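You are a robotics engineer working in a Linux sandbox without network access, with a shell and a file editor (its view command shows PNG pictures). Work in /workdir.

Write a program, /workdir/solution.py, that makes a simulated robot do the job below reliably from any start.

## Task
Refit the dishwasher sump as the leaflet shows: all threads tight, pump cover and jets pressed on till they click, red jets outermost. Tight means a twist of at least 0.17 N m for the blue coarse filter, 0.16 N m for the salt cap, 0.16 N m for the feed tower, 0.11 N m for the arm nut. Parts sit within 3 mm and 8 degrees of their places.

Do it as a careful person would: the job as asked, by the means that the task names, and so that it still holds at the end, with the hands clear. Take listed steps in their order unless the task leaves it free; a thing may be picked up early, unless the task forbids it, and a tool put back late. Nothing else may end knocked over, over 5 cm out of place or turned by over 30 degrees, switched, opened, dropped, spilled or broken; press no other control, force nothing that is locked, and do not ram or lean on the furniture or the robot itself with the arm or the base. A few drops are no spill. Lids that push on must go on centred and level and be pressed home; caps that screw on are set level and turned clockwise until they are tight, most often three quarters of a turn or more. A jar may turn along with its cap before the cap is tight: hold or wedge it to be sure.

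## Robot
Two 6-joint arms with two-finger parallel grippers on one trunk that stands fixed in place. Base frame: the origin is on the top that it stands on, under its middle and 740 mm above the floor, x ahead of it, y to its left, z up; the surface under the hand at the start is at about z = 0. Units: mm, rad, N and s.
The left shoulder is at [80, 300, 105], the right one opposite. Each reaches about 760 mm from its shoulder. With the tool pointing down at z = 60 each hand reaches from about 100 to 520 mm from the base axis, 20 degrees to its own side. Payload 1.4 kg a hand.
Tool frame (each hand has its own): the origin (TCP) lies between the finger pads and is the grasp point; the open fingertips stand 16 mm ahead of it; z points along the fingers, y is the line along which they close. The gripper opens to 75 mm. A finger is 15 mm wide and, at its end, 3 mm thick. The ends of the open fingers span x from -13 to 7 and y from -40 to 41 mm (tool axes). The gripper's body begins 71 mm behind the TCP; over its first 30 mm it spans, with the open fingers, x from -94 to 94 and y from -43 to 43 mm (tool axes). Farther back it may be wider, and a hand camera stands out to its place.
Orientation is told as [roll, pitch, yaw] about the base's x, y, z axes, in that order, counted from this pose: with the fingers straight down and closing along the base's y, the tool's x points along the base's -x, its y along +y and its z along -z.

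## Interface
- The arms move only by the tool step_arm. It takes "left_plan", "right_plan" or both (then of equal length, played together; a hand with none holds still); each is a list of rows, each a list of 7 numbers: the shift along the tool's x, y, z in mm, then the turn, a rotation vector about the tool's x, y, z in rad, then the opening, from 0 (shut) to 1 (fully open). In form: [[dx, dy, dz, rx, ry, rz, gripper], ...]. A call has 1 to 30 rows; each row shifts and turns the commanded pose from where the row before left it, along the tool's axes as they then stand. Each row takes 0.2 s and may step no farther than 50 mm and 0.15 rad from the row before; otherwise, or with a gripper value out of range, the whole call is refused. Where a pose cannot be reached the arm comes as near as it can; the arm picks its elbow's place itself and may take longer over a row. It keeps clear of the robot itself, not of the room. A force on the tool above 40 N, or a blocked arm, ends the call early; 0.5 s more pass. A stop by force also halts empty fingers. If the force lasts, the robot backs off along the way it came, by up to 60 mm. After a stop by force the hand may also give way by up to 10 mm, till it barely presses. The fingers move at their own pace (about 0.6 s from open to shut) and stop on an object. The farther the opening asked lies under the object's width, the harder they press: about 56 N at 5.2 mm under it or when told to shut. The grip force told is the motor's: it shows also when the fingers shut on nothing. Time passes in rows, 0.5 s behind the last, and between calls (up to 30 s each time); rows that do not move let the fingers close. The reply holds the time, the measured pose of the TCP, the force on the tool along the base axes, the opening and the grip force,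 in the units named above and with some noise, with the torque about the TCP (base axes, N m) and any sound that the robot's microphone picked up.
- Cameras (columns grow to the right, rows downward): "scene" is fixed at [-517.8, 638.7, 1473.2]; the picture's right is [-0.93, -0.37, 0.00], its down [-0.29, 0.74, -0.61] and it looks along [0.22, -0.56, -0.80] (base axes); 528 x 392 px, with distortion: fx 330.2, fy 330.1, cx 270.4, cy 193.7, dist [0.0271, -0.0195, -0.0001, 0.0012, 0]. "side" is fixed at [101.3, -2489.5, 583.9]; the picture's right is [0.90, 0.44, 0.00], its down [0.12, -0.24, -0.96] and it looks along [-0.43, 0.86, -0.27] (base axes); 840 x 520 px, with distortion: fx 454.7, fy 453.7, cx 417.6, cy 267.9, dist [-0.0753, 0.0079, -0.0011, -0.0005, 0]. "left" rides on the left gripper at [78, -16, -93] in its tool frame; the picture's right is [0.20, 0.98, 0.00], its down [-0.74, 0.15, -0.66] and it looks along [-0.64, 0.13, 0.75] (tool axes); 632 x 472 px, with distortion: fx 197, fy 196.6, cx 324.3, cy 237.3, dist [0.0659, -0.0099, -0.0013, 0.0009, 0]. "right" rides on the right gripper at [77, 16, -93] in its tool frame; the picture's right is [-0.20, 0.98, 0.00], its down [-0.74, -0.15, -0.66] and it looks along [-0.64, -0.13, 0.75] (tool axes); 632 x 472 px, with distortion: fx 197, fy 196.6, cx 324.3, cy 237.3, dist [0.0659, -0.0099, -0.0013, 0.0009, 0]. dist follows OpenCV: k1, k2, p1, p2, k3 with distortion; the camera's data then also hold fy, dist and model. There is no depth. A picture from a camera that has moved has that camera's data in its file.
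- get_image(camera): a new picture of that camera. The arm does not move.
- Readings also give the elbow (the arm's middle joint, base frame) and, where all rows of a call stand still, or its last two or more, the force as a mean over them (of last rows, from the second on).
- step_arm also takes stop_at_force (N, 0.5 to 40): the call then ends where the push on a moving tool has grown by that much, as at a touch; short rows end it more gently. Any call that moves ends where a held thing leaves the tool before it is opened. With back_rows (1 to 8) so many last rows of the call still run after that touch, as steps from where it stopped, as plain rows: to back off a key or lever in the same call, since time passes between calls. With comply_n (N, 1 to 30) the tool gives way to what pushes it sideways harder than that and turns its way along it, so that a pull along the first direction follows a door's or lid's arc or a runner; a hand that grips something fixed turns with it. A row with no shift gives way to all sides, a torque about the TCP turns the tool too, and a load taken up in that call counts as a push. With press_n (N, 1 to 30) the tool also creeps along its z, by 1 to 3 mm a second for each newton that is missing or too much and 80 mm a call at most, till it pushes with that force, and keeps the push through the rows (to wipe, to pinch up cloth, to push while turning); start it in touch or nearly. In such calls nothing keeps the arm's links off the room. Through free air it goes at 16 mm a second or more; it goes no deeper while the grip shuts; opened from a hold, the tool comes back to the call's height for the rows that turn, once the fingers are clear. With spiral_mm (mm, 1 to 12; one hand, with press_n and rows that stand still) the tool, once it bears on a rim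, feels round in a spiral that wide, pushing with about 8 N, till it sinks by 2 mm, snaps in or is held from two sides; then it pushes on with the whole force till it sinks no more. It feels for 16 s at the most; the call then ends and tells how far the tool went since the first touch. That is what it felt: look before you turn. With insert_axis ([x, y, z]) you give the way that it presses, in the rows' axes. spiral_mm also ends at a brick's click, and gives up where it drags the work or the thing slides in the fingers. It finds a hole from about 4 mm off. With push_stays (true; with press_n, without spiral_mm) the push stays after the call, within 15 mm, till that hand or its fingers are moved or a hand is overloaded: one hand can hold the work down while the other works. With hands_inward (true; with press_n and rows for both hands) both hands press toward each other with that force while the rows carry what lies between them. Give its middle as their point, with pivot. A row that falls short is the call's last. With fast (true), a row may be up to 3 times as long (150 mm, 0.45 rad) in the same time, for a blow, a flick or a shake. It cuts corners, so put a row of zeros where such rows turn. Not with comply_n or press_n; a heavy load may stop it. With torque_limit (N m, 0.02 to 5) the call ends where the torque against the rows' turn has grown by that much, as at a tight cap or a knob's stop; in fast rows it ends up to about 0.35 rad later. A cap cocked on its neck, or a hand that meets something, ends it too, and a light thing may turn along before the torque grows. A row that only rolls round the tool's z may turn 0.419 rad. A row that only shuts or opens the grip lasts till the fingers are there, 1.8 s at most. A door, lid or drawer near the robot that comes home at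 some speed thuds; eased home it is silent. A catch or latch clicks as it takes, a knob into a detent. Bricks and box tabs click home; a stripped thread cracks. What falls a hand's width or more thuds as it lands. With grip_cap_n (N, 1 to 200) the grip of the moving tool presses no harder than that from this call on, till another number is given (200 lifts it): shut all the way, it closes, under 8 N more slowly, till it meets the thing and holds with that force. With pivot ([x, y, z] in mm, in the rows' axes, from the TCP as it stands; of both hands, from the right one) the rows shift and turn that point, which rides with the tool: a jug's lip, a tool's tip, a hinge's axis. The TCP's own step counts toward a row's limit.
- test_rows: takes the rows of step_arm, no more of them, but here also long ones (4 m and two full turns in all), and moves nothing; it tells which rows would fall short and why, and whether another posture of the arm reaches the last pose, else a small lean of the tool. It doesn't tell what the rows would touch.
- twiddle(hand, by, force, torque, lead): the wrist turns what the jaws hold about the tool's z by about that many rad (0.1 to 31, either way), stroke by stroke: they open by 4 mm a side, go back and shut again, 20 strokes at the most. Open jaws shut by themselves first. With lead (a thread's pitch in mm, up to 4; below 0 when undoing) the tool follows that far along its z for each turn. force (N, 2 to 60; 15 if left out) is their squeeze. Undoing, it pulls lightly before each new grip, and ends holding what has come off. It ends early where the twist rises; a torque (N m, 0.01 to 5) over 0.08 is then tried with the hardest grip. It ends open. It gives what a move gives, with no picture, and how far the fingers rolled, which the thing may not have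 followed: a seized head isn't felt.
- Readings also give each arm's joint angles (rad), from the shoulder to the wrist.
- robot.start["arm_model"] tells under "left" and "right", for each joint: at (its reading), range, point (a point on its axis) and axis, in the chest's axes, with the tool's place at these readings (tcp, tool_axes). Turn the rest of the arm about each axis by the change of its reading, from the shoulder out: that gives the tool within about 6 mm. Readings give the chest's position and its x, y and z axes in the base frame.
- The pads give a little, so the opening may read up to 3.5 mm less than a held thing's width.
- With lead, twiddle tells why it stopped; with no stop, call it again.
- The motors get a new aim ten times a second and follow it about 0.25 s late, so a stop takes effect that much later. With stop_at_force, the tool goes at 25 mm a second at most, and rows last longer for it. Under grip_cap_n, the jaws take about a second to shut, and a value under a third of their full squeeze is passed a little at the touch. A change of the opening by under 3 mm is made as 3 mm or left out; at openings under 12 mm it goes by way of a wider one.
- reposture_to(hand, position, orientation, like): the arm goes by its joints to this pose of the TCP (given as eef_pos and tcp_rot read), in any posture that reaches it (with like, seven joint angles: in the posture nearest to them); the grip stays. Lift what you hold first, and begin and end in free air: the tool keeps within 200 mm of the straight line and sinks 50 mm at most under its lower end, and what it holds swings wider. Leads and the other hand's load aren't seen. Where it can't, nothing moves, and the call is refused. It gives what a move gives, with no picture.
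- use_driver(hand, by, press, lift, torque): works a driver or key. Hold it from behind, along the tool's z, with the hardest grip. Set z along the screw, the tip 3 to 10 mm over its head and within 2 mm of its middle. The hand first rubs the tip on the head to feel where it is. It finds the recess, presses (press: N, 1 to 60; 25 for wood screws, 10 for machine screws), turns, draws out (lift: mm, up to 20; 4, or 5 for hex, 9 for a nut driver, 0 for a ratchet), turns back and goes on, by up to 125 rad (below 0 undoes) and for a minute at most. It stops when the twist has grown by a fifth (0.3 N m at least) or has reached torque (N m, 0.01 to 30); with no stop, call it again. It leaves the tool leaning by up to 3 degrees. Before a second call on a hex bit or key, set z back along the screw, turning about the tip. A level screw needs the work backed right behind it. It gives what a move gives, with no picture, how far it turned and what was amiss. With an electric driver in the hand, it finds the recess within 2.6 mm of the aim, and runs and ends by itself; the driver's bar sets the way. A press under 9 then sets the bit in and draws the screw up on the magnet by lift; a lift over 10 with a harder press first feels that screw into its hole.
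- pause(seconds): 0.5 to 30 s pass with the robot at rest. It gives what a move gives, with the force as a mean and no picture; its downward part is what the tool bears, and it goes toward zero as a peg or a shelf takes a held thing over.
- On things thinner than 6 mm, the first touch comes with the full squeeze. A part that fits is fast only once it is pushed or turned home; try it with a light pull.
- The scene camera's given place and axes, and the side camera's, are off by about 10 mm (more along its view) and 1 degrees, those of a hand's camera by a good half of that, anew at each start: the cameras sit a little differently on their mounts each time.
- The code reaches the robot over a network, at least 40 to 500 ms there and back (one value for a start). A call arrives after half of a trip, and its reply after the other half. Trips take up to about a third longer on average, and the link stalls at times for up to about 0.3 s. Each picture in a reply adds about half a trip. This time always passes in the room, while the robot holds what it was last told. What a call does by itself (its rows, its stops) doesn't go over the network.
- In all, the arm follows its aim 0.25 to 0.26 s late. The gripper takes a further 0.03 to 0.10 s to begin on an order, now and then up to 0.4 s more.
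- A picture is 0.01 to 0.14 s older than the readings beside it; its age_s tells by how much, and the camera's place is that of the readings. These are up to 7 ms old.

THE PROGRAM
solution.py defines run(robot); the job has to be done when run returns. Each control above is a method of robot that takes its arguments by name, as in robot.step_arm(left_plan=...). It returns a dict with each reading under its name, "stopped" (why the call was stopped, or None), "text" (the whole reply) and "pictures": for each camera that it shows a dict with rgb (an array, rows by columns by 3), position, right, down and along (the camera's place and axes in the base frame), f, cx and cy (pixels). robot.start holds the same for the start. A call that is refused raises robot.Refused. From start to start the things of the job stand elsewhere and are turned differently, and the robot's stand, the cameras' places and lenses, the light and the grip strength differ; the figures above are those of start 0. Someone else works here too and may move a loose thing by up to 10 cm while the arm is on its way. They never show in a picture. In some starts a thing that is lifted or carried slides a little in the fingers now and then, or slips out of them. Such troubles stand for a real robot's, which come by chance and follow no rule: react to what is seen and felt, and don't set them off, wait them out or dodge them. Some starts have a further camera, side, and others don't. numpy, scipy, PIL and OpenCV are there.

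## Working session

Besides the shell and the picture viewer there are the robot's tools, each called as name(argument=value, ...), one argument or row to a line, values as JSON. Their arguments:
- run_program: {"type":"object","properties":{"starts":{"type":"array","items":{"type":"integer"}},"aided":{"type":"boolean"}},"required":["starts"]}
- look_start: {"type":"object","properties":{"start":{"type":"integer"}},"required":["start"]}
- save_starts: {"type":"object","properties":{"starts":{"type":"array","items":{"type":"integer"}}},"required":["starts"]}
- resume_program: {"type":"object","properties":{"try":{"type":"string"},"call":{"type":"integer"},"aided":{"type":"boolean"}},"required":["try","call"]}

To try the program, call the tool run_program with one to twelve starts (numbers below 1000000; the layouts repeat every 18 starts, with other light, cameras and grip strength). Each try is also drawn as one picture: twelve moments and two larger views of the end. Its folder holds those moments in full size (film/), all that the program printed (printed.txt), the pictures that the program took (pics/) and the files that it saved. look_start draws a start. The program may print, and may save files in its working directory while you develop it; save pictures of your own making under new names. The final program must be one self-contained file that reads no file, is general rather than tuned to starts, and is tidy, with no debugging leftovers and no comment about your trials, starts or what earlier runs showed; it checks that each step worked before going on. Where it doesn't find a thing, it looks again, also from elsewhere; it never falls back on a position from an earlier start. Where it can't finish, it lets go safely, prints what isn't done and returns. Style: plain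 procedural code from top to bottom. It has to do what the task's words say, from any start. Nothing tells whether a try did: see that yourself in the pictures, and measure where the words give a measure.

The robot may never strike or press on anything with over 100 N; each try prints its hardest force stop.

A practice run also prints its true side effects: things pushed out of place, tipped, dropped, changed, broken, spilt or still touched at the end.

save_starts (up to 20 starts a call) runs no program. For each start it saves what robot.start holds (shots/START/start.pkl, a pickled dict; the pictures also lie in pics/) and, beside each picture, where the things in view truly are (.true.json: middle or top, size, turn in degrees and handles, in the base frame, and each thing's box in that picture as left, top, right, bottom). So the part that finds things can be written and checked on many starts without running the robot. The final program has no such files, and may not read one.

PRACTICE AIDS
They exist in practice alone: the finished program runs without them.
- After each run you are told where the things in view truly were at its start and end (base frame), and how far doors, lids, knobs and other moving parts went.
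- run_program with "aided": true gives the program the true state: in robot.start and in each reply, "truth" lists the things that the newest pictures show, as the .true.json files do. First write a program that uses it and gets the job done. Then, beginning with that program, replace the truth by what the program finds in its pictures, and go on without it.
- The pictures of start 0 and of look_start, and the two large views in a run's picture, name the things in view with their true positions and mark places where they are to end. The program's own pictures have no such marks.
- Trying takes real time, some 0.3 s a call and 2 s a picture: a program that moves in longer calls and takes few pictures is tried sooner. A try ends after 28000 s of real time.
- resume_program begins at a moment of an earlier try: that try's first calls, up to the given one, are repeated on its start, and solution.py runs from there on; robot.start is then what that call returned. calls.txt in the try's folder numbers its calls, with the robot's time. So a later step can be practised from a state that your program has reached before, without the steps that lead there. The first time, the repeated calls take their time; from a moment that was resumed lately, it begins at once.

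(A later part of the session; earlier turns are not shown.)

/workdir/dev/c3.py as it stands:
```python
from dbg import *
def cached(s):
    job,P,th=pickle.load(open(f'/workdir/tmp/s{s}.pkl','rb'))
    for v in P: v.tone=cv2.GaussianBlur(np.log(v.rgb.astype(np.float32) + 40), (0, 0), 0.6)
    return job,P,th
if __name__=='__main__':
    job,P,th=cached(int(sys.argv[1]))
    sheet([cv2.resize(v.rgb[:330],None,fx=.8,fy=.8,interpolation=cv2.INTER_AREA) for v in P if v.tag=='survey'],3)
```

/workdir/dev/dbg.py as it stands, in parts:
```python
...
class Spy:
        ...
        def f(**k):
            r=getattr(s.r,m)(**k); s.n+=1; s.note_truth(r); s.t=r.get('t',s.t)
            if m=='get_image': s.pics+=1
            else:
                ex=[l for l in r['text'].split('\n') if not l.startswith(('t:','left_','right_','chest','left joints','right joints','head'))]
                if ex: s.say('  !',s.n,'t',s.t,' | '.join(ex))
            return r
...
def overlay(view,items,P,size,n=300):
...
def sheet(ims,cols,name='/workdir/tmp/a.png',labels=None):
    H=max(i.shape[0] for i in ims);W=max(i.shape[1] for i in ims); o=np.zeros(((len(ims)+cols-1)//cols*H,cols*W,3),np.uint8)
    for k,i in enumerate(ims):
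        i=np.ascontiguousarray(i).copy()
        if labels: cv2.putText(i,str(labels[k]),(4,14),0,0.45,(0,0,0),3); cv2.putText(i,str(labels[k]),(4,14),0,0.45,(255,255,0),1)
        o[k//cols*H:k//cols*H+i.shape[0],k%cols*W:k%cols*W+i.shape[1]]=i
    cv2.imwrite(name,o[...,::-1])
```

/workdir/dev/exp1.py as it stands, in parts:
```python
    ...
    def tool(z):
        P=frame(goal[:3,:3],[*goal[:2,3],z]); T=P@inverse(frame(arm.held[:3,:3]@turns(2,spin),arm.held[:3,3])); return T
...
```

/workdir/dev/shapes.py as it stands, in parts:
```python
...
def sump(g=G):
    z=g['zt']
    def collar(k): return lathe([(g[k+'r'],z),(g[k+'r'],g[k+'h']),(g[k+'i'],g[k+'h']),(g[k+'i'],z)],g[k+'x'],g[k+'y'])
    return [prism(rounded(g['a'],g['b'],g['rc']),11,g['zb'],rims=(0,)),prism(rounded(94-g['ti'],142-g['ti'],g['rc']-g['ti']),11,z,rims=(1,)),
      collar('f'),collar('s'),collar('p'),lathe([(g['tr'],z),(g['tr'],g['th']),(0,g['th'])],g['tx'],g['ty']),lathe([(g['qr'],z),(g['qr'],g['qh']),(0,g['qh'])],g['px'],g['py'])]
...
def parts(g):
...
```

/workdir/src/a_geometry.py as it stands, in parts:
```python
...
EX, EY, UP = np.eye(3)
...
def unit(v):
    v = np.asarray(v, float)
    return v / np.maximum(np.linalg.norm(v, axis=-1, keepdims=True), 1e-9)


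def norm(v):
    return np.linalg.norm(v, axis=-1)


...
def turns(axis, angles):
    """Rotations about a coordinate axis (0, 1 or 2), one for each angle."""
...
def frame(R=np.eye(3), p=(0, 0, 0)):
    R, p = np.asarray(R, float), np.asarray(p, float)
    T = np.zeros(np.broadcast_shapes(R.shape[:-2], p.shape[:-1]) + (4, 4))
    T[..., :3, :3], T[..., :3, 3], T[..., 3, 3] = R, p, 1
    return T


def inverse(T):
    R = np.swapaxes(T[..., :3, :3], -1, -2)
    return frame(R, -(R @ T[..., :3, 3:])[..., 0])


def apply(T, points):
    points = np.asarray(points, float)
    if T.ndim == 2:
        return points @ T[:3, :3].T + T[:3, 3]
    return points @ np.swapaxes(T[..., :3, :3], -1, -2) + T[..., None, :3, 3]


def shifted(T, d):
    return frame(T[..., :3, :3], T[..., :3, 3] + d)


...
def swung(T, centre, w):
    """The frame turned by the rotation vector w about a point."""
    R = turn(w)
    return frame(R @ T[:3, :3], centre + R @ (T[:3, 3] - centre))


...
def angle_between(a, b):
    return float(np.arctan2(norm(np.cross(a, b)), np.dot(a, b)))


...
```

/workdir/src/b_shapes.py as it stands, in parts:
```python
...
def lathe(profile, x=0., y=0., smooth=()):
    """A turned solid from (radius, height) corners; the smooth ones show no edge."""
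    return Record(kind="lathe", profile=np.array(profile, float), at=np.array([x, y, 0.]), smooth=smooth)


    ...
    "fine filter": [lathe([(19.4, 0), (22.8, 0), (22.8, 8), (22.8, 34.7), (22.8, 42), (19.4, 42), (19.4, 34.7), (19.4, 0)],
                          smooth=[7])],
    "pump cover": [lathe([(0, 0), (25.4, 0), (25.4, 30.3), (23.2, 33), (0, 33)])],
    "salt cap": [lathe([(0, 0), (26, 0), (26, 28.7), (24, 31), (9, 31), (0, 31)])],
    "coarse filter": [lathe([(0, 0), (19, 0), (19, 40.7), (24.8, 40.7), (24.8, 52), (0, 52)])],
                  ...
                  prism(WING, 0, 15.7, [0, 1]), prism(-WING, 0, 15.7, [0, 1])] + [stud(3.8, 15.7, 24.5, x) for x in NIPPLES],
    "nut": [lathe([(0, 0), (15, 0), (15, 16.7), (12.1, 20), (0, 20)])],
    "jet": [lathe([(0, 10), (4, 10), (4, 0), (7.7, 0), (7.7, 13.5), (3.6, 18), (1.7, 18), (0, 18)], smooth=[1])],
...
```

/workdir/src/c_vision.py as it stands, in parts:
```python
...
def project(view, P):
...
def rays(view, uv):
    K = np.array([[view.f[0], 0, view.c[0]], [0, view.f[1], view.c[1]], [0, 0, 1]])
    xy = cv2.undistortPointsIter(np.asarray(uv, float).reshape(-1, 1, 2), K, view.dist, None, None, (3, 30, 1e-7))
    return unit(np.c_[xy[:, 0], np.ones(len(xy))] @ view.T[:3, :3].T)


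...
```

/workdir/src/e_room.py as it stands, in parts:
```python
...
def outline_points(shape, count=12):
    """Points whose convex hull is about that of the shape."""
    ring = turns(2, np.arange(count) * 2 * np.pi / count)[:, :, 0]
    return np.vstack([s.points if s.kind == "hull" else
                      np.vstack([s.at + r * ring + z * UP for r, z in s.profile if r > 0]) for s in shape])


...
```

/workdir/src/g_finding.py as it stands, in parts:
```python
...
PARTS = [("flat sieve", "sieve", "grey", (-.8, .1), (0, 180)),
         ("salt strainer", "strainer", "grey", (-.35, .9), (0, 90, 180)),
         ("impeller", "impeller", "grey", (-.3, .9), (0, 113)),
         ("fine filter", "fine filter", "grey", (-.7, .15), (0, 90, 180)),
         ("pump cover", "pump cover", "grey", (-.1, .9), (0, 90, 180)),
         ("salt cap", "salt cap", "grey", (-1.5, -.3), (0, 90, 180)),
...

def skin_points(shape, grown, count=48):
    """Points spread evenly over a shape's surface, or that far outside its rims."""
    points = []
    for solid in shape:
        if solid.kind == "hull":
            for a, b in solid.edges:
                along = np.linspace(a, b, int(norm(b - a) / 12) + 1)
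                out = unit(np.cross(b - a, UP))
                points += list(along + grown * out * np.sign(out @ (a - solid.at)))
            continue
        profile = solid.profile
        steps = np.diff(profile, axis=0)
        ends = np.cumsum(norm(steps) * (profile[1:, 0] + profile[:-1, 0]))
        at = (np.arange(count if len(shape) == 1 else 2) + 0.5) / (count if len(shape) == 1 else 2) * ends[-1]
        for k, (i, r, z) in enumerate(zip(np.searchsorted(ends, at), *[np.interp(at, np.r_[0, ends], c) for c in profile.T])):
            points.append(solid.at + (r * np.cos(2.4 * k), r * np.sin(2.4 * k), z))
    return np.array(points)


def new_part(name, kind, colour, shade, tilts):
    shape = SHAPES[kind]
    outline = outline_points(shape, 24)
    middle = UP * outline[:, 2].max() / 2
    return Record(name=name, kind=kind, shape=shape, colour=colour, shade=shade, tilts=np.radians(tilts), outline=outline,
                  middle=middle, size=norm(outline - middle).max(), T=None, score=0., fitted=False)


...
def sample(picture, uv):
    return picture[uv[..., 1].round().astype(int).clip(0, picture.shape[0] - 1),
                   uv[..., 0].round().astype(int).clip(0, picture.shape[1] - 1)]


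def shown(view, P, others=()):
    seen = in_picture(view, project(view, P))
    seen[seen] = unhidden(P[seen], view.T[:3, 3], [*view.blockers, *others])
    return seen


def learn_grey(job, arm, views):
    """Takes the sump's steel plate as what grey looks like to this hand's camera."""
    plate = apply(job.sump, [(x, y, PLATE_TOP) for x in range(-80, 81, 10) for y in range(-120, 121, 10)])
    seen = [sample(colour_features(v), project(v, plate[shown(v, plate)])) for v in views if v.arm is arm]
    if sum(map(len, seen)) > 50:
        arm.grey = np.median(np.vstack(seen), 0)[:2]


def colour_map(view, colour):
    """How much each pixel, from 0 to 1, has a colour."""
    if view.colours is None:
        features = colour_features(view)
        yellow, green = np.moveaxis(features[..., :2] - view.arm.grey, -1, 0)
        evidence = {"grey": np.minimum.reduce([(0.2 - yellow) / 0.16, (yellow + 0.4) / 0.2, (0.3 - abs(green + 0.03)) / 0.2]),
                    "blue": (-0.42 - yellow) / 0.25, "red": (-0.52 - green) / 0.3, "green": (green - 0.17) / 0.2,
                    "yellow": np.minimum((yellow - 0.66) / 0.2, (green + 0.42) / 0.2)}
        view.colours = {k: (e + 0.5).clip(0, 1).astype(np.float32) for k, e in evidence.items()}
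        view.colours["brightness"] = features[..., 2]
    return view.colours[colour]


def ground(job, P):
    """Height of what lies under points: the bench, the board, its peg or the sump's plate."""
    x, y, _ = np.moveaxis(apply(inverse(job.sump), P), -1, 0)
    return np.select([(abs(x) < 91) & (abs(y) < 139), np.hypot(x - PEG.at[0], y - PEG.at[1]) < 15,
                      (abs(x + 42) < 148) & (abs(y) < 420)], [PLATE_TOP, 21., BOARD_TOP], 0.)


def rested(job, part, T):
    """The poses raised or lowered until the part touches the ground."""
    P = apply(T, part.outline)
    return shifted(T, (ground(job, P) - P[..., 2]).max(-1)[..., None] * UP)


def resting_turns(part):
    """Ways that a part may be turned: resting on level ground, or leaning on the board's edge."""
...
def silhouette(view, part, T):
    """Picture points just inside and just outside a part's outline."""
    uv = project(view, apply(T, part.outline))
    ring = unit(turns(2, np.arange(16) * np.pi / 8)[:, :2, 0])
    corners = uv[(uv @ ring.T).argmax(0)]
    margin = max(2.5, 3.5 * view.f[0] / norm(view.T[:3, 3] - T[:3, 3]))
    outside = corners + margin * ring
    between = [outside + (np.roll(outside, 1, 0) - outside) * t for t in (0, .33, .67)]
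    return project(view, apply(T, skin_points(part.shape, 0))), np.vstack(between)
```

View /workdir/tmp/a.png

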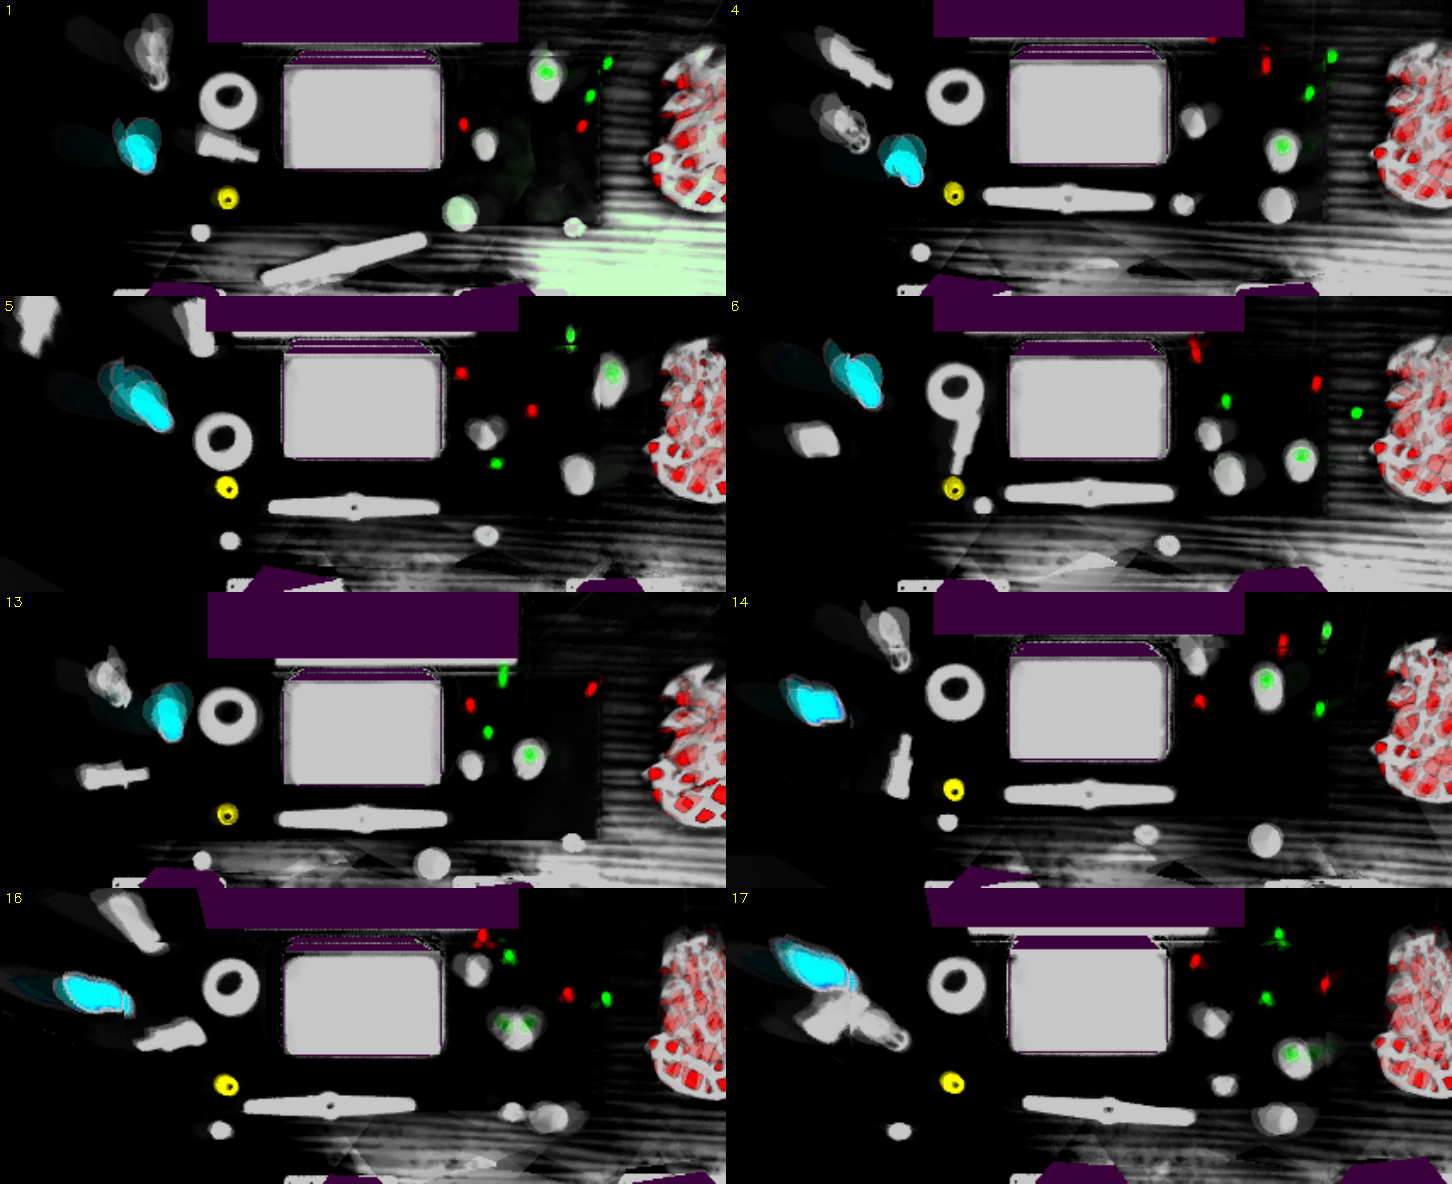

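```bash
cd /workdir; python - <<'E'
s=open('src/g_finding.py').read()
a=s.index('def skin_points'); b=s.index('def new_part')
s=s[:a]+'''def skin_points(shape, count=48):
    """Points spread over a shape's surface."""
    profile = shape[0].profile
    ends = np.r_[0, np.cumsum(norm(np.diff(profile, axis=0)) * (profile[1:, 0] + profile[:-1, 0]))]
    r, z = [np.interp((np.arange(count) + 0.5) / count * ends[-1], ends, c) for c in profile.T]
    points = r[:, None] * turns(2, 2.4 * np.arange(count))[:, :, 0] + z[:, None] * UP
    wings = [np.linspace(a, b, 8) * 0.95 for s in shape if s.kind == "hull" for a, b in s.edges if norm(b - a) > 50]
    return np.vstack([points[::1 + 3 * bool(wings)], *wings])


'''+s[b:]
s=s.replace("middle=middle, size","skin=skin_points(shape), middle=middle, size").replace("skin_points(part.shape, 0)","part.skin")
s=s.replace('"green": (green - 0.17) / 0.2,','\n                    "green": np.minimum(green - 0.22, yellow + 0.25) / 0.2,').replace("/ 0.3, \n","/ 0.3,\n")
s+='''

def colour_spots(job, views, colour, size, near=None, within=0):
    """Places on the bench where the views agree on a patch of a colour, the plainest first."""
    low, high = ((70, -640 + job.sump[1, 3]), (600, 640 + job.sump[1, 3])) if near is None else (near[:2] - within, near[:2] + within)
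    X, Y = np.meshgrid(*[np.arange(a - 24, b + 24, 4.) for a, b in zip(low, high)], indexing="ij")
    P = np.stack([X.ravel(), Y.ravel(), 0 * X.ravel()], 1)
    P[:, 2] = ground(job, P) + 9
    weights = np.array([shown(v, P) / norm(P - v.T[:3, 3]) ** 3 for v in views])
    top = (weights * [sample(colour_map(v, colour), project(v, P)) for v in views]).sum(0) / (weights.sum(0) + 1e-12)
    top = top.reshape(X.shape)
    patch = cv2.GaussianBlur(top, (0, 0), size / 8) - cv2.GaussianBlur(top, (0, 0), size / 3)
    peaks = ((patch >= cv2.dilate(patch, np.ones((7, 7)))) & (patch > 0.04)).ravel()
    x, y, _ = apply(inverse(job.sump), P).T
    peaks &= (P[:, :2] > low).all(1) & (P[:, :2] < high).all(1) & ((x < 150) | (abs(y) > 230)) & (y > -520)
    return P[peaks][np.argsort(-patch.ravel()[peaks])]


def colour_contrast(view, part, T, reach=0):
    """How much more of the part's colour lies inside its outline than round it, at the best shift within reach."""
    picture, total = colour_map(view, part.colour), np.zeros((2 * reach + 1,) * 2, np.float32)
    low = np.zeros(2, int) + 100
    padded = view.colours.setdefault((part.colour, "padded"), None)
    if padded is None:
        hidden = np.zeros(picture.shape, np.uint8)
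        for shape, pose in view.blockers:
            for solid in shape:
                corners = project(view, apply(pose, outline_points([solid])))
                cv2.fillConvexPoly(hidden, cv2.convexHull(corners[corners[:, 0] > -999].astype(np.int32)), 1)
        padded = view.colours[part.colour, "padded"] = np.pad(np.where(hidden, 0.3, picture), 100, constant_values=0.3)
    for points, sign in zip(silhouette(view, part, T), (1, -1)):
        for u, v in (points.round().astype(int) + low - reach).clip(0, np.array(padded.shape[::-1]) - 2 * reach - 1):
            total += padded[v:v + 2 * reach + 1, u:u + 2 * reach + 1] * (sign / len(points))
    v, u = np.unravel_index(total.argmax(), total.shape)
    return float(total.max()), np.array([u - reach, v - reach])


def along_sight(job, view, part, T, shift):
    """The pose resting on the ground at which the part shows shifted by so many pixels."""
    eye = view.T[:3, 3]
    ray = rays(view, project(view, apply(T, part.middle)) + shift)[0]
    for _ in range(2):
        middle = apply(T, part.middle)
        T = rested(job, part, shifted(T, eye + ray * (middle[2] - eye[2]) / min(ray[2], -0.1) - middle))
    return T


def belief(T, point, spread):
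    """Information matrix for a pose whose deviations are given at a point of it."""
    lever = np.eye(6)
    lever[:3, 3:] = np.cross(np.eye(3), T[:3, :3] @ point).T
    return lever.T @ np.diag(np.asarray(spread, float) ** -2) @ lever


def fit_resting(job, views, part, T, others):
    """Fits a part that lies on the ground, and rates how well it matches, from 0 to 1."""
    reaches = (12, 6, 3) if part.size > 50 else (6, 3)
    T = fit(views, part.shape, T, belief(T, part.middle, [5, 5, 2, .2, .2, .2]), others, reaches=reaches).T
    tilt = angle_between(T[:3, 2], UP)
    rest = part.tilts[np.abs(part.tilts - tilt).argmin()]
    level = np.ptp(ground(job, apply(T, part.middle + 1.15 * (part.outline - part.middle)))) == 0
    snug = level and abs(rest - tilt) < 0.35
    if snug:
        T = swung(T, apply(T, part.middle), unit(np.cross(UP, T[:3, 2])) * (rest - tilt))
    T = along_sight(job, views[0], part, T, 0)
    found = fit(views, part.shape, T, belief(T, part.middle, [3, 3, 1.2] + [.02 if snug else .1] * 2 + [.1]), others, reaches=(3,))
    inside, outside = [np.median(sample(colour_map(views[0], "brightness"), uv)) for uv in silhouette(views[0], part, found.T)]
    odd = max(part.shade[0] - inside + outside, inside - outside - part.shade[1], 0)
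    contrast = np.mean([colour_contrast(v, part, found.T)[0] for v in views])
    found.detail = (round(found.score, 2), round(contrast, 2), round(float(inside - outside), 2), found.count)
    found.score *= np.clip(0.45 + 0.65 * contrast, 0, 1) * max(1 - odd, 0.5) * (0.8 if level and not snug else 1)
    return found


def seek(job, views, part, near=None, within=0, fits=12):
    """Poses at which the views show a part, the likeliest first."""
    others, guesses = [(SUMP, job.sump)] + [(p.shape, p.T) for p in job.parts if p.fitted], []
    for spot in colour_spots(job, views, part.colour, min(part.size, 30), near, within)[:30]:
        showing = [v for v in views if shown(v, spot + 25 * np.vstack([np.eye(3), -EX, -EY]), others[:1]).mean() > 0.7]
        if not showing:
            continue
        view = min(showing, key=lambda v: norm(v.T[:3, 3] - spot))
        reach = int(min((12 + min(part.size, 50) / 2) * view.f[0] / norm(view.T[:3, 3] - spot), 50))
        Rs = resting_turns(part)
        poses = rested(job, part, frame(Rs, spot - Rs @ part.middle))
        found = [colour_contrast(view, part, T, reach) for T in poses]
        for rank, i in enumerate(sorted(range(len(poses)), key=lambda i: -found[i][0] - 0.1 * (i == 0))):
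            guesses.append((found[i][0] - 0.04 * rank + 0.1 * (i == 0), view, poses[i], found[i][1]))
    guesses.sort(key=lambda g: -g[0])
    found = [fit_resting(job, [view], part, along_sight(job, view, part, T, shift), others) for _, view, T, shift in guesses[:fits]]
    return sorted(found, key=lambda f: -f.score)
'''
open('src/g_finding.py','w').write(s)
E
cd dev; cat > g2.py <<'E'
from c3 import *
from g_finding import *
TN={'flat sieve':'flat sieve','salt strainer':'salt strainer','impeller':'pump impeller','coarse filter':'blue coarse filter','bearing ring':'yellow bearing ring'}
def prep(s):
    job,P,th=cached(s)
    for v in P: v.arm=job.arms[v.hand]
    V=[v for v in P if v.tag=='survey']
    for a in job.arms.values(): learn_grey(job,a,V)
    job.parts=[new_part(*p) for p in PARTS]
    return job,P,V,th
if __name__=='__main__':
  for s in map(int,sys.argv[1:]):
    job,P,V,th=prep(s); t0=time.time()
    for part in job.parts[:12]+job.parts[13:14]:
        F=seek(job,V,part); ts=[t for t in th if t['name']==TN.get(part.name,part.name)]
        err=lambda f:min((norm((apply(f.T,part.middle)-t['centre'])[:2]),t['tilt']) for t in ts)
        good=[f for f in F if err(f)[0]<15]; bad=[f for f in F if err(f)[0]>=15]
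        d=lambda f:'%.2f %s e%.0f t%.0f/%d'%(f.score,f.detail,err(f)[0],np.degrees(angle_between(f.T[:3,2],UP)),err(f)[1])
        print(s,part.name.ljust(14),d(good[0]) if good else 'NONE',' | ',d(bad[0]) if bad else '', '<<<' if not good or (bad and bad[0].score>good[0].score) else '')
    print('time',time.time()-t0)
E
python g2.py 1 17 2>&1 | sed 's/np.float64//g'
```

```text
1 flat sieve     0.69 (0.69, (0.92), -0.23, 183) e1 t0/0  |  0.24 (0.33, (0.4), -0.08, 157) e133 t36/0 
1 salt strainer  0.72 (0.72, (0.94), 0.19, 68) e1 t1/0  |  0.63 (0.63, (0.89), 0.24, 68) e488 t91/0 
1 impeller       0.53 (0.55, (0.81), 0.25, 66) e3 t10/27  |  0.40 (0.42, (0.75), -0.24, 63) e660 t12/27 
1 fine filter    0.33 (0.39, (0.62), -0.27, 105) e8 t91/0  |  0.34 (0.35, (0.79), -0.44, 108) e685 t90/0 <<<
1 pump cover     0.80 (0.8, (0.95), 0.48, 70) e2 t179/0  |  0.39 (0.62, (0.69), -0.41, 72) e275 t0/0 
1 salt cap       0.64 (0.69, (0.74), -0.4, 91) e2 t0/0  |  0.38 (0.76, (0.95), 0.48, 71) e275 t180/0 
1 coarse filter  0.55 (0.55, (0.86), -0.15, 60) e2 t1/0  |   
1 feed tower     0.55 (0.62, (0.67), 0.07, 114) e1 t89/91  |  0.26 (0.32, (0.54), -0.23, 122) e62 t91/91 
1 bearing ring   0.61 (0.69, (0.67), -0.03, 58) e1 t2/0  |   
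1 spray arm      NONE  |  0.22 (0.25, (0.66), 0.1, 160) e285 t11/0 <<<
1 arm nut        0.50 (0.6, (0.84), -0.08, 54) e1 t7/0  |  0.30 (0.62, (0.65), 0.2, 32) e654 t165/0 
1 green jet      0.66 (0.71, (0.74), -0.38, 54) e4 t0/0  |  0.59 (0.59, (0.98), 0.11, 52) e84 t90/0 
1 red jet        0.70 (0.7, (0.86), -0.36, 53) e4 t0/0  |  0.35 (0.35, (0.86), -0.33, 38) e141 t134/0 
time 15.948534965515137
17 flat sieve     0.68 (0.68, (0.94), -0.38, 174) e1 t0/0  |  0.29 (0.42, (0.38), -0.29, 164) e181 t29/0 
17 salt strainer  0.66 (0.66, (0.86), 0.07, 58) e1 t0/0  |  0.38 (0.39, (0.82), 0.16, 48) e676 t90/0 
17 impeller       0.69 (0.69, (0.95), 0.1, 58) e1 t0/0  |  0.36 (0.36, (0.87), -0.27, 42) e579 t113/0 
17 fine filter    0.36 (0.42, (0.65), -0.16, 105) e6 t90/0  |  0.28 (0.32, (0.62), 0.03, 92) e97 t22/0 
17 pump cover     0.82 (0.82, (0.94), 0.53, 67) e3 t167/13  |  0.53 (0.69, (0.79), -0.3, 62) e104 t179/13 
17 salt cap       0.62 (0.63, (0.86), -0.29, 103) e3 t0/0  |  0.38 (0.75, (0.92), 0.54, 68) e105 t167/0 
17 coarse filter  0.53 (0.58, (0.72), -0.43, 68) e2 t80/82  |  0.49 (0.51, (0.79), -0.26, 39) e15 t80/82 
17 feed tower     0.42 (0.42, (0.87), -0.07, 99) e4 t85/80  |  0.30 (0.35, (0.62), 0.4, 83) e285 t2/80 
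17 bearing ring   0.67 (0.67, (0.99), 0.06, 54) e2 t12/0  |   
17 spray arm      0.70 (0.7, (0.86), 0.23, 256) e1 t22/23  |  0.34 (0.39, (0.63), -0.23, 134) e427 t159/23 
17 arm nut        0.71 (0.71, (0.84), -0.3, 33) e2 t180/0  |  0.34 (0.56, (0.26), -0.21, 44) e584 t0/0 
17 green jet      0.67 (0.75, (0.67), -0.42, 53) e3 t0/0  |  0.54 (0.54, (0.92), 0.09, 52) e116 t90/0 
17 red jet        0.68 (0.68, (0.86), -0.46, 54) e5 t0/0  |   
time 14.141622066497803
```

```bash
cd /workdir/dev; cat > g3.py <<'E'
from g2 import *
ims=[];lab=[]
for s in (1,4,7,14,17,5,16,13,6,12):
    job,P,V,th=prep(s); part=job.parts[3]; t=[t for t in th if t['name']=='fine filter'][0]; v=[v for v in P if v.tag=='fine filter'][0]
    F=seek(job,[v],part,t['centre'],40,fits=18)
    print(s,t['tilt'],[(round(f.score,2),f.detail[0],round(np.degrees(angle_between(f.T[:3,2],UP)))) for f in F[:5]])
    ims.append(overlay(v,[(part.shape,F[0].T)],t['centre'],75,300))
sheet(ims,5)
E
python g3.py | sed 's/np.float64//g'
```

```text
1 0 []Traceback (most recent call last):
  File "/workdir/dev/g3.py", line 7, in <module>
    ims.append(overlay(v,[(part.shape,F[0].T)],t['centre'],75,300))
                                      ~^^^
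IndexError: list index out of range
```

View /workdir/tmp/a.png

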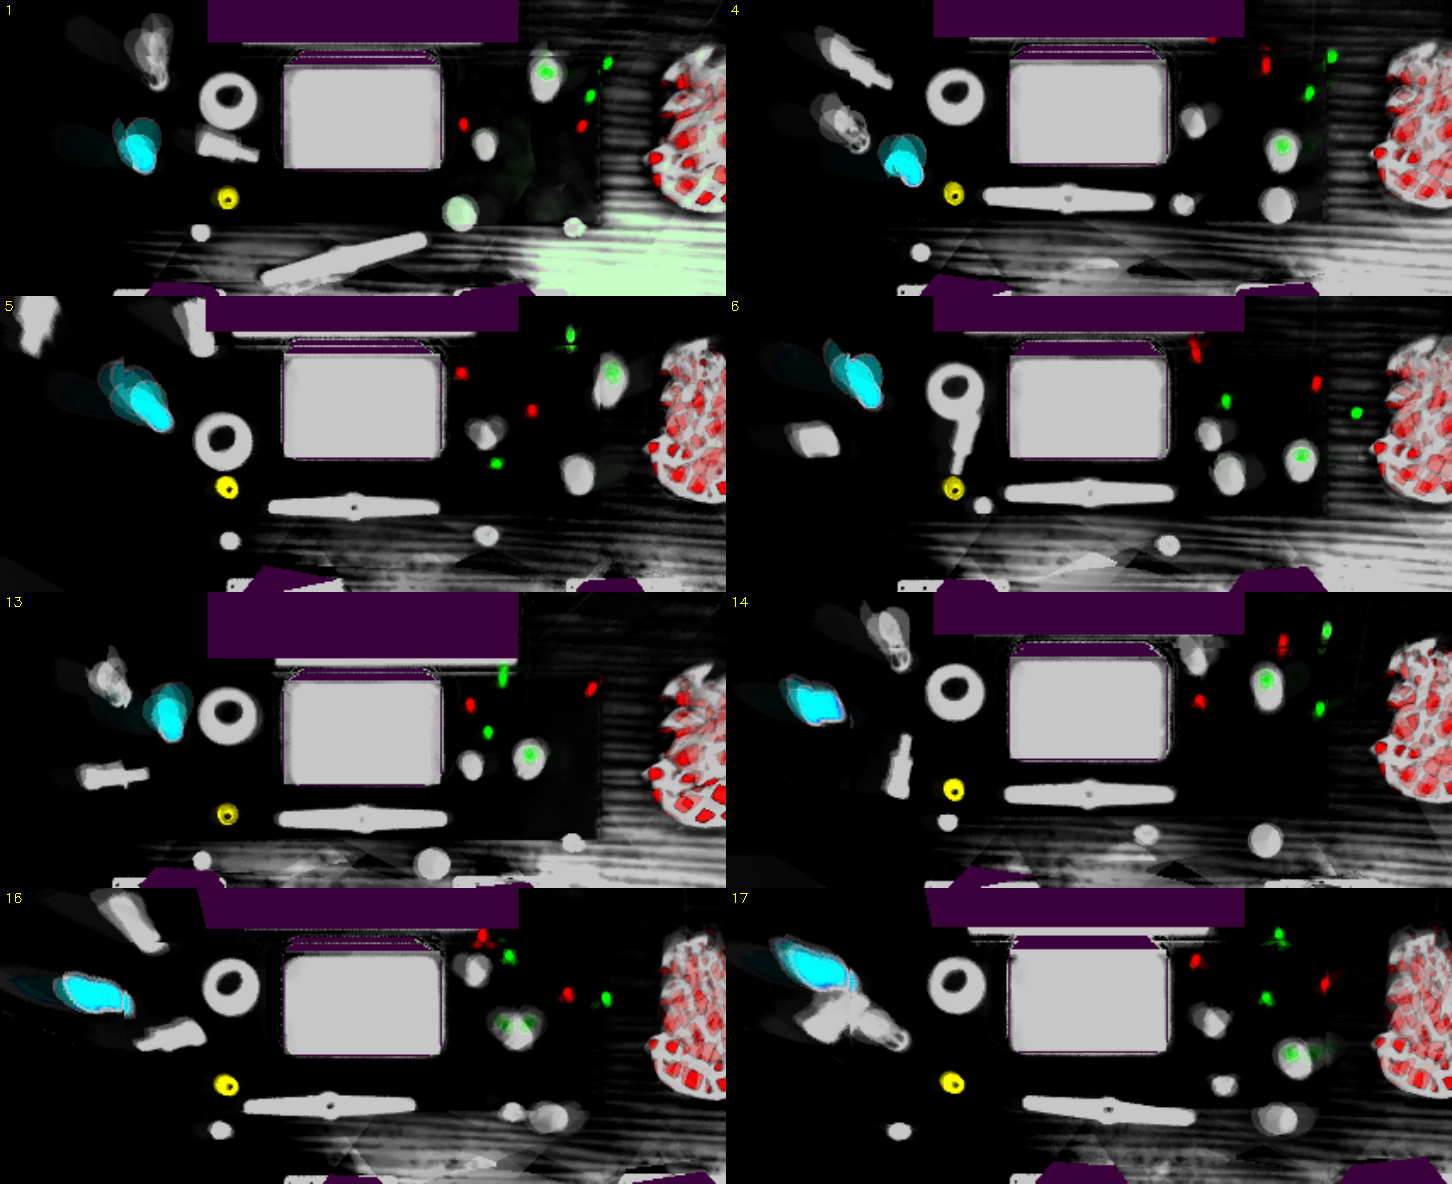

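```bash
cd /workdir; sed -i 's/def colour_spots(job, views, colour, size, near=None, within=0):/def colour_spots(job, views, part, near, within):/; s/P\[:, 2\] = ground(job, P) + 9/P[:, 2], size = ground(job, P) + min(part.middle[2], 21), min(part.size, 30)/; s/sample(colour_map(v, colour), project(v, P))/sample(colour_map(v, part.colour), project(v, P))/; s/colour_spots(job, views, part.colour, min(part.size, 30), near, within)/colour_spots(job, views, part, near, within)/' src/g_finding.py; cd dev; sed -i 's/,40,fits/,60,fits/' g3.py;  python g3.py | sed 's/np.float64//g'
```

```text
1 0 [((0.51), 0.6, 1), ((0.39), 0.45, 4), ((0.34), 0.35, 44), ((0.33), 0.4, 108), ((0.28), 0.34, 90)]
4 0 [((0.56), 0.59, 1), ((0.43), 0.49, 36), ((0.42), 0.46, 36), ((0.33), 0.41, 163), ((0.32), 0.37, 16)]
7 0 [((0.55), 0.6, 1), ((0.54), 0.6, 1), ((0.54), 0.6, 1), ((0.53), 0.58, 1), ((0.33), 0.42, 90)]
14 0 [((0.59), 0.63, 2), ((0.57), 0.62, 2), ((0.44), 0.5, 174), ((0.42), 0.48, 5), ((0.38), 0.42, 99)]
17 0 [((0.51), 0.53, 2), ((0.51), 0.54, 2), ((0.5), 0.54, 2), ((0.49), 0.52, 178), ((0.32), 0.36, 90)]
5 24 [((0.53), 0.53, 23), ((0.53), 0.53, 23), ((0.51), 0.51, 158), ((0.38), 0.42, 80), ((0.37), 0.42, 100)]
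16 18 [((0.5), 0.5, 19), ((0.4), 0.4, 159), ((0.34), 0.35, 19), ((0.33), 0.33, 84), ((0.32), 0.32, 96)]
13 20 [((0.64), 0.67, 162), ((0.51), 0.54, 18), ((0.46), 0.49, 24), ((0.41), 0.48, 28), ((0.38), 0.41, 108)]
6 90 [((0.48), 0.48, 90), ((0.47), 0.47, 90), ((0.46), 0.46, 90), ((0.31), 0.31, 92), ((0.25), 0.28, 90)]
12 90 [((0.47), 0.47, 90), ((0.46), 0.46, 90), ((0.45), 0.45, 90), ((0.44), 0.44, 90), ((0.25), 0.26, 90)]
```

View /workdir/tmp/a.png

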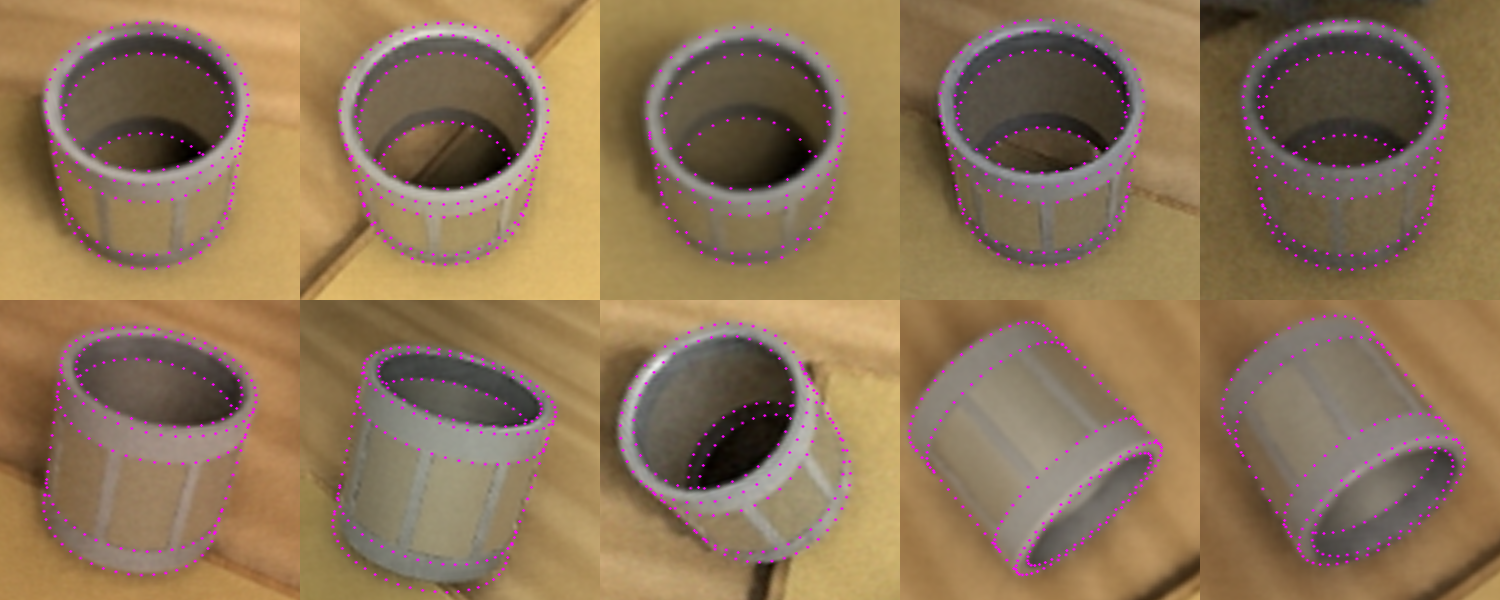

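```bash
cd /workdir; sed -i 's/"fine filter": \[lathe.*/"fine filter": [lathe([(19.4, 0), (22.8, 0), (22.8, 7.6), (22.8, 34.4), (22.8, 42), (19.4, 42), (19.4, 34.4), (19.4, 7.6),/; s/^                          smooth=\[7\])\],/                           (19.4, 0)], smooth=[8])],/' src/b_shapes.py; grep -A1 '"fine filter"' src/b_shapes.py; cd dev; cat > g4.py <<'E'
from g2 import *
ims=[];lab=[]
for s in (4,14,5,16,6,12):
    job,P,V,th=prep(s); part=job.parts[3]; t=[t for t in th if t['name']=='fine filter'][0]; v=[v for v in P if v.tag=='fine filter'][0]
    F=seek(job,[v],part,t['centre'],60,fits=18); T=F[0].T
    T=fit([v],part.shape,T,[5,5,5,.1,.1,.1],reaches=(3,)).T
    if T[2,2]<-.5: T=T@frame(turns(0,np.pi),(0,0,42))
    e=apply(inverse(T),v.T[:3,3]); a0=np.arctan2(e[1],e[0]); print(s,e,T[:3,2].round(2),t['centre'],t['yaw'])
    Z,A=np.meshgrid(np.arange(47,-5,-.125),np.arange(-1.2,1.2,.01),indexing='ij')
    uv=project(v,apply(T,np.stack([22.8*np.cos(A+a0),22.8*np.sin(A+a0),Z],-1).reshape(-1,3))).reshape(*Z.shape,2).astype(np.float32)
    im=cv2.remap(v.rgb,uv[...,0],uv[...,1],cv2.INTER_CUBIC)
    for z in (0,7.6,34.4,42): im[int((47-z)*8),::6]=(255,0,255)
    ims.append(im)
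sheet(ims,6)
E
python g4.py
```

```text
    "fine filter": [lathe([(19.4, 0), (22.8, 0), (22.8, 7.6), (22.8, 34.4), (22.8, 42), (19.4, 42), (19.4, 34.4), (19.4, 7.6),
                           (19.4, 0)], smooth=[8])],
4 [-56.3 -49.2 173. ] [-0. -0.  1.] [357.6 473.5  32. ] -101.0
14 [ 87.9  38.2 176.3] [-0. -0.  1.] [490.5 443.8  32. ] -20.0
5 [-145.5  -44.6  134.2] [ 0.4 -0.   0.9] [522.  447.6  28. ] 2.0
16 [-127.5 -102.   111.9] [ 0.3 -0.   0.9] [518.9 641.4  27. ] -149.0
6 [-170.4   59.   -41. ] [-0.1  1.   0. ] [335.8 522.   23. ] -174.0
12 [-160.1   61.   -78.9] [ 0.1  1.  -0. ] [359.8 623.9  23. ] 174.0
```

View /workdir/tmp/a.png

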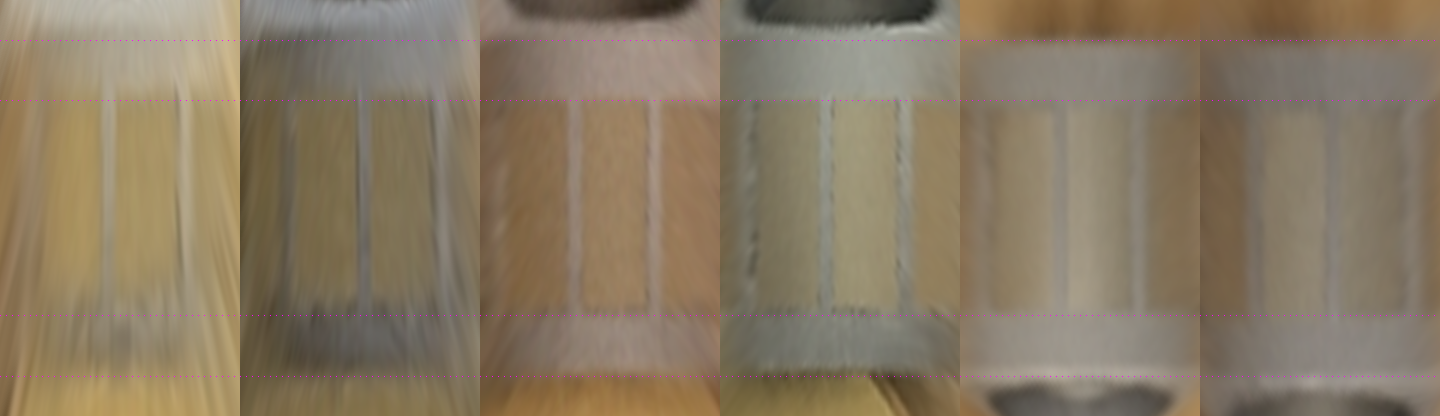

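```bash
cd /workdir; python - <<'E'
s=open('src/b_shapes.py').read()
s=s.replace("(22.8, 7.6), (22.8, 34.4), (22.8, 42), (19.4, 42), (19.4, 34.4), (19.4, 7.6),","(22.8, 7.8), (22.8, 34.2), (22.8, 42), (19.4, 42), (19.4, 34.2), (19.4, 7.8),")
s=s.replace('[lathe([(0, 0), (25.4, 0), (25.4, 30.3), (23.2, 33), (0, 33)])]','[lathe([(0, 30), (22.3, 30), (22.3, 0), (25.4, 0), (25.4, 30.3), (23.2, 33), (0, 33)])]')
s=s.replace('[lathe([(0, 0), (26, 0), (26, 28.7), (24, 31), (9, 31), (0, 31)])]','[lathe([(0, 27), (22.5, 27), (22.5, 0), (26, 0), (26, 28.7), (24, 31), (9, 31), (0, 31)])]')
s=s.replace('[lathe([(0, 0), (15, 0), (15, 16.7), (12.1, 20), (0, 20)])]','[lathe([(0, 15), (8.3, 15), (8.3, 0), (15, 0), (15, 16.7), (12.1, 20), (0, 20)])]')
open('src/b_shapes.py','w').write(s)
s=open('src/g_finding.py').read()
s=s.replace('"grey", (-.7, .15), (0, 90, 180)','"grey", (-.7, .15), (0, 90)')
s=s.replace("others, reaches=reaches).T","others, 5, reaches).T")
open('src/g_finding.py','w').write(s)
E
cd dev; cat > g5.py <<'E'
from g2 import *
import collections
R=collections.defaultdict(list)
for s in map(int,sys.argv[1:]):
    job,P,V,th=prep(s)
    for v in P:
        if v.tag=='survey': continue
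        ts=[t for t in th if t['name']==v.tag]
        if not ts: continue
        t=min(ts,key=lambda t:norm(v.tool[:3,3]-t['centre']))
        if not shown(v,t['centre'][None]).all(): continue
        me=[p for p in job.parts if TN.get(p.name,p.name)==v.tag][0]
        F=seek(job,[v],me,t['centre'],50,fits=14); o=[]
        for p in job.parts:
            if p.colour==me.colour and p.kind!=me.kind and .55<p.size/me.size<1.8:
                G=[f for f in seek(job,[v],p,t['centre'],50,fits=8) if norm(apply(f.T,p.middle)-t['centre'])<25]
                if G: o.append((round(G[0].score,2),p.kind))
        if not F: print(s,v.tag,'NONE'); continue
        f=F[0]; alt=[g for g in F if angle_between(g.T[:3,2],f.T[:3,2])>.4]
        tl=lambda f:np.degrees(angle_between(f.T[:3,2],UP))
        print(me.name.ljust(13),s,'%.2f'%f.score,f.detail,'e',(apply(f.T,me.middle)-t['centre']).round(),'t%.0f/%d'%(tl(f),t['tilt']),'alt','%.2f t%.0f n%d'%(alt[0].score,tl(alt[0]),alt[0].count) if alt else '',max(o) if o else '','<<<' if abs(tl(f)-t['tilt'])>8 or (o and max(o)[0]>f.score) else '',flush=True)
E
(python g5.py 1 2 4 5 6 7 > ../tmp/o1.txt &  python g5.py 11 12 13 14 16 17 > ../tmp/o2.txt; wait); cat ../tmp/o1.txt ../tmp/o2.txt | sed 's/np.float64//g' | sort -k1,2 -s > ../tmp/o.txt; grep -E '<<<|NONE' ../tmp/o.txt; python - <<'E'
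import re,collections
d=collections.defaultdict(list)
for l in open('/workdir/tmp/o.txt'):
    if 'NONE' in l: continue
    m=re.search(r"\(\(?([\d.]+)\)?, '(.*)'\)",l)
    d[l[:13]].append((float(l[13:].split()[1]),float(m.group(1)) if m else 0,m.group(2) if m else ''))
for k,v in d.items(): print(k,sorted(x[0] for x in v)[:5],'rival',sorted((x[1],x[2]) for x in v)[-2:],'gap',round(min(x[0]-x[1] for x in v),2))
E
```

```text
11 fine filter NONE
arm nut       1 0.54 (0.54, (0.84), -0.38, 73) e [-3.  2.  9.] t5/0 alt 0.48 t95 n72 ((0.55), 'impeller') <<<
arm nut       6 0.54 (0.54, (0.87), -0.31, 75) e [-2.  0.  1.] t2/0 alt 0.44 t178 n83 ((0.56), 'impeller') <<<
arm nut       7 0.17 (0.25, (0.38), -0.27, 62) e [ 24. -46.   5.] t90/0 alt 0.14 t90 n79  <<<
arm nut       13 0.18 (0.36, (0.31), -0.03, 79) e [  1. -10.   5.] t90/0 alt 0.15 t90 n63 ((0.15), 'impeller') <<<
bearing ring  16 0.76 (0.76, (0.99), -0.05, 76) e [-1.  1. -0.] t10/0 alt   <<<
feed tower    7 0.31 (0.35, (0.65), 0.04, 122) e [26. 10. -7.] t91/80 alt 0.22 t97 n165  <<<
green jet     5 0.62 (0.65, (0.78), -0.32, 43) e [-2. -2. -0.] t180/0 alt 0.62 t0 n56  <<<
green jet     17 0.64 (0.67, (0.78), -0.4, 48) e [-3. -5. -0.] t180/0 alt 0.64 t0 n59  <<<
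red jet       14 0.53 (0.55, (0.78), -0.48, 43) e [-4. -1.  8.] t175/90 alt 0.50 t90 n56  <<<
red jet       14 0.73 (0.73, (0.85), -0.42, 45) e [-2. -1. -0.] t180/0 alt 0.71 t0 n55  <<<
red jet       16 0.68 (0.69, (0.82), -0.47, 45) e [-3. -5. -0.] t180/0 alt 0.67 t0 n57  <<<
red jet       17 0.62 (0.64, (0.81), -0.42, 61) e [-3. -6. -1.] t108/0 alt 0.62 t1 n56  <<<
salt strainer 1 0.76 (0.76, (0.96), 0.11, 69) e [-0. -1.  0.] t179/0 alt 0.74 t1 n104 ((0.43), 'impeller') <<<
salt strainer 2 0.78 (0.78, (0.99), 0.17, 68) e [-0. -1. -0.] t179/0 alt 0.76 t1 n103 ((0.39), 'impeller') <<<
salt strainer 5 0.77 (0.77, (0.96), 0.12, 66) e [-0. -1. -0.] t179/0 alt 0.77 t1 n99 ((0.45), 'impeller') <<<
salt strainer 7 0.81 (0.81, (0.95), 0.17, 65) e [ 0. -1. -1.] t179/0 alt 0.78 t1 n98 ((0.44), 'impeller') <<<
salt strainer 12 0.82 (0.82, (0.98), 0.18, 69) e [-1. -0. -0.] t179/0 alt 0.77 t1 n104 ((0.36), 'impeller') <<<
salt strainer 13 0.80 (0.8, (0.95), 0.06, 67) e [ 0. -1. -1.] t179/0 alt 0.78 t1 n101 ((0.45), 'impeller') <<<
spray arm     6 0.13 (0.19, (0.38), 0.01, 198) e [-1. 18. -1.] t180/0 alt 0.10 t0 n254  <<<
arm nut       [0.17, 0.18, 0.54, 0.54, 0.57] rival [(0.55, 'impeller'), (0.56, 'impeller')] gap -0.02
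bearing ring  [0.65, 0.66, 0.68, 0.69, 0.69] rival [(0, ''), (0, '')] gap 0.65
coarse filter [0.51, 0.52, 0.55, 0.57, 0.58] rival [(0, ''), (0, '')] gap 0.51
feed tower    [0.28, 0.31, 0.48, 0.48, 0.5] rival [(0.28, 'fine filter'), (0.32, 'pump cover')] gap 0.06
fine filter   [0.47, 0.47, 0.48, 0.52, 0.52] rival [(0.43, 'pump cover'), (0.47, 'pump cover')] gap 0.09
flat sieve    [0.65, 0.65, 0.67, 0.67, 0.67] rival [(0.26, 'tower'), (0.29, 'tower')] gap 0.36
green jet     [0.53, 0.58, 0.59, 0.61, 0.62] rival [(0, ''), (0, '')] gap 0.53
impeller      [0.59, 0.65, 0.65, 0.67, 0.67] rival [(0.33, 'strainer'), (0.35, 'strainer')] gap 0.3
pump cover    [0.58, 0.6, 0.61, 0.61, 0.63] rival [(0.3, 'strainer'), (0.32, 'strainer')] gap 0.28
red jet       [0.53, 0.62, 0.63, 0.63, 0.64] rival [(0, ''), (0, '')] gap 0.53
salt cap      [0.57, 0.58, 0.6, 0.6, 0.61] rival [(0.48, 'pump cover'), (0.5, 'pump cover')] gap 0.13
salt strainer [0.74, 0.75, 0.75, 0.75, 0.76] rival [(0.54, 'impeller'), (0.55, 'impeller')] gap 0.21
spray arm     [0.13, 0.24, 0.28, 0.54, 0.56] rival [(0, ''), (0, '')] gap 0.13
```

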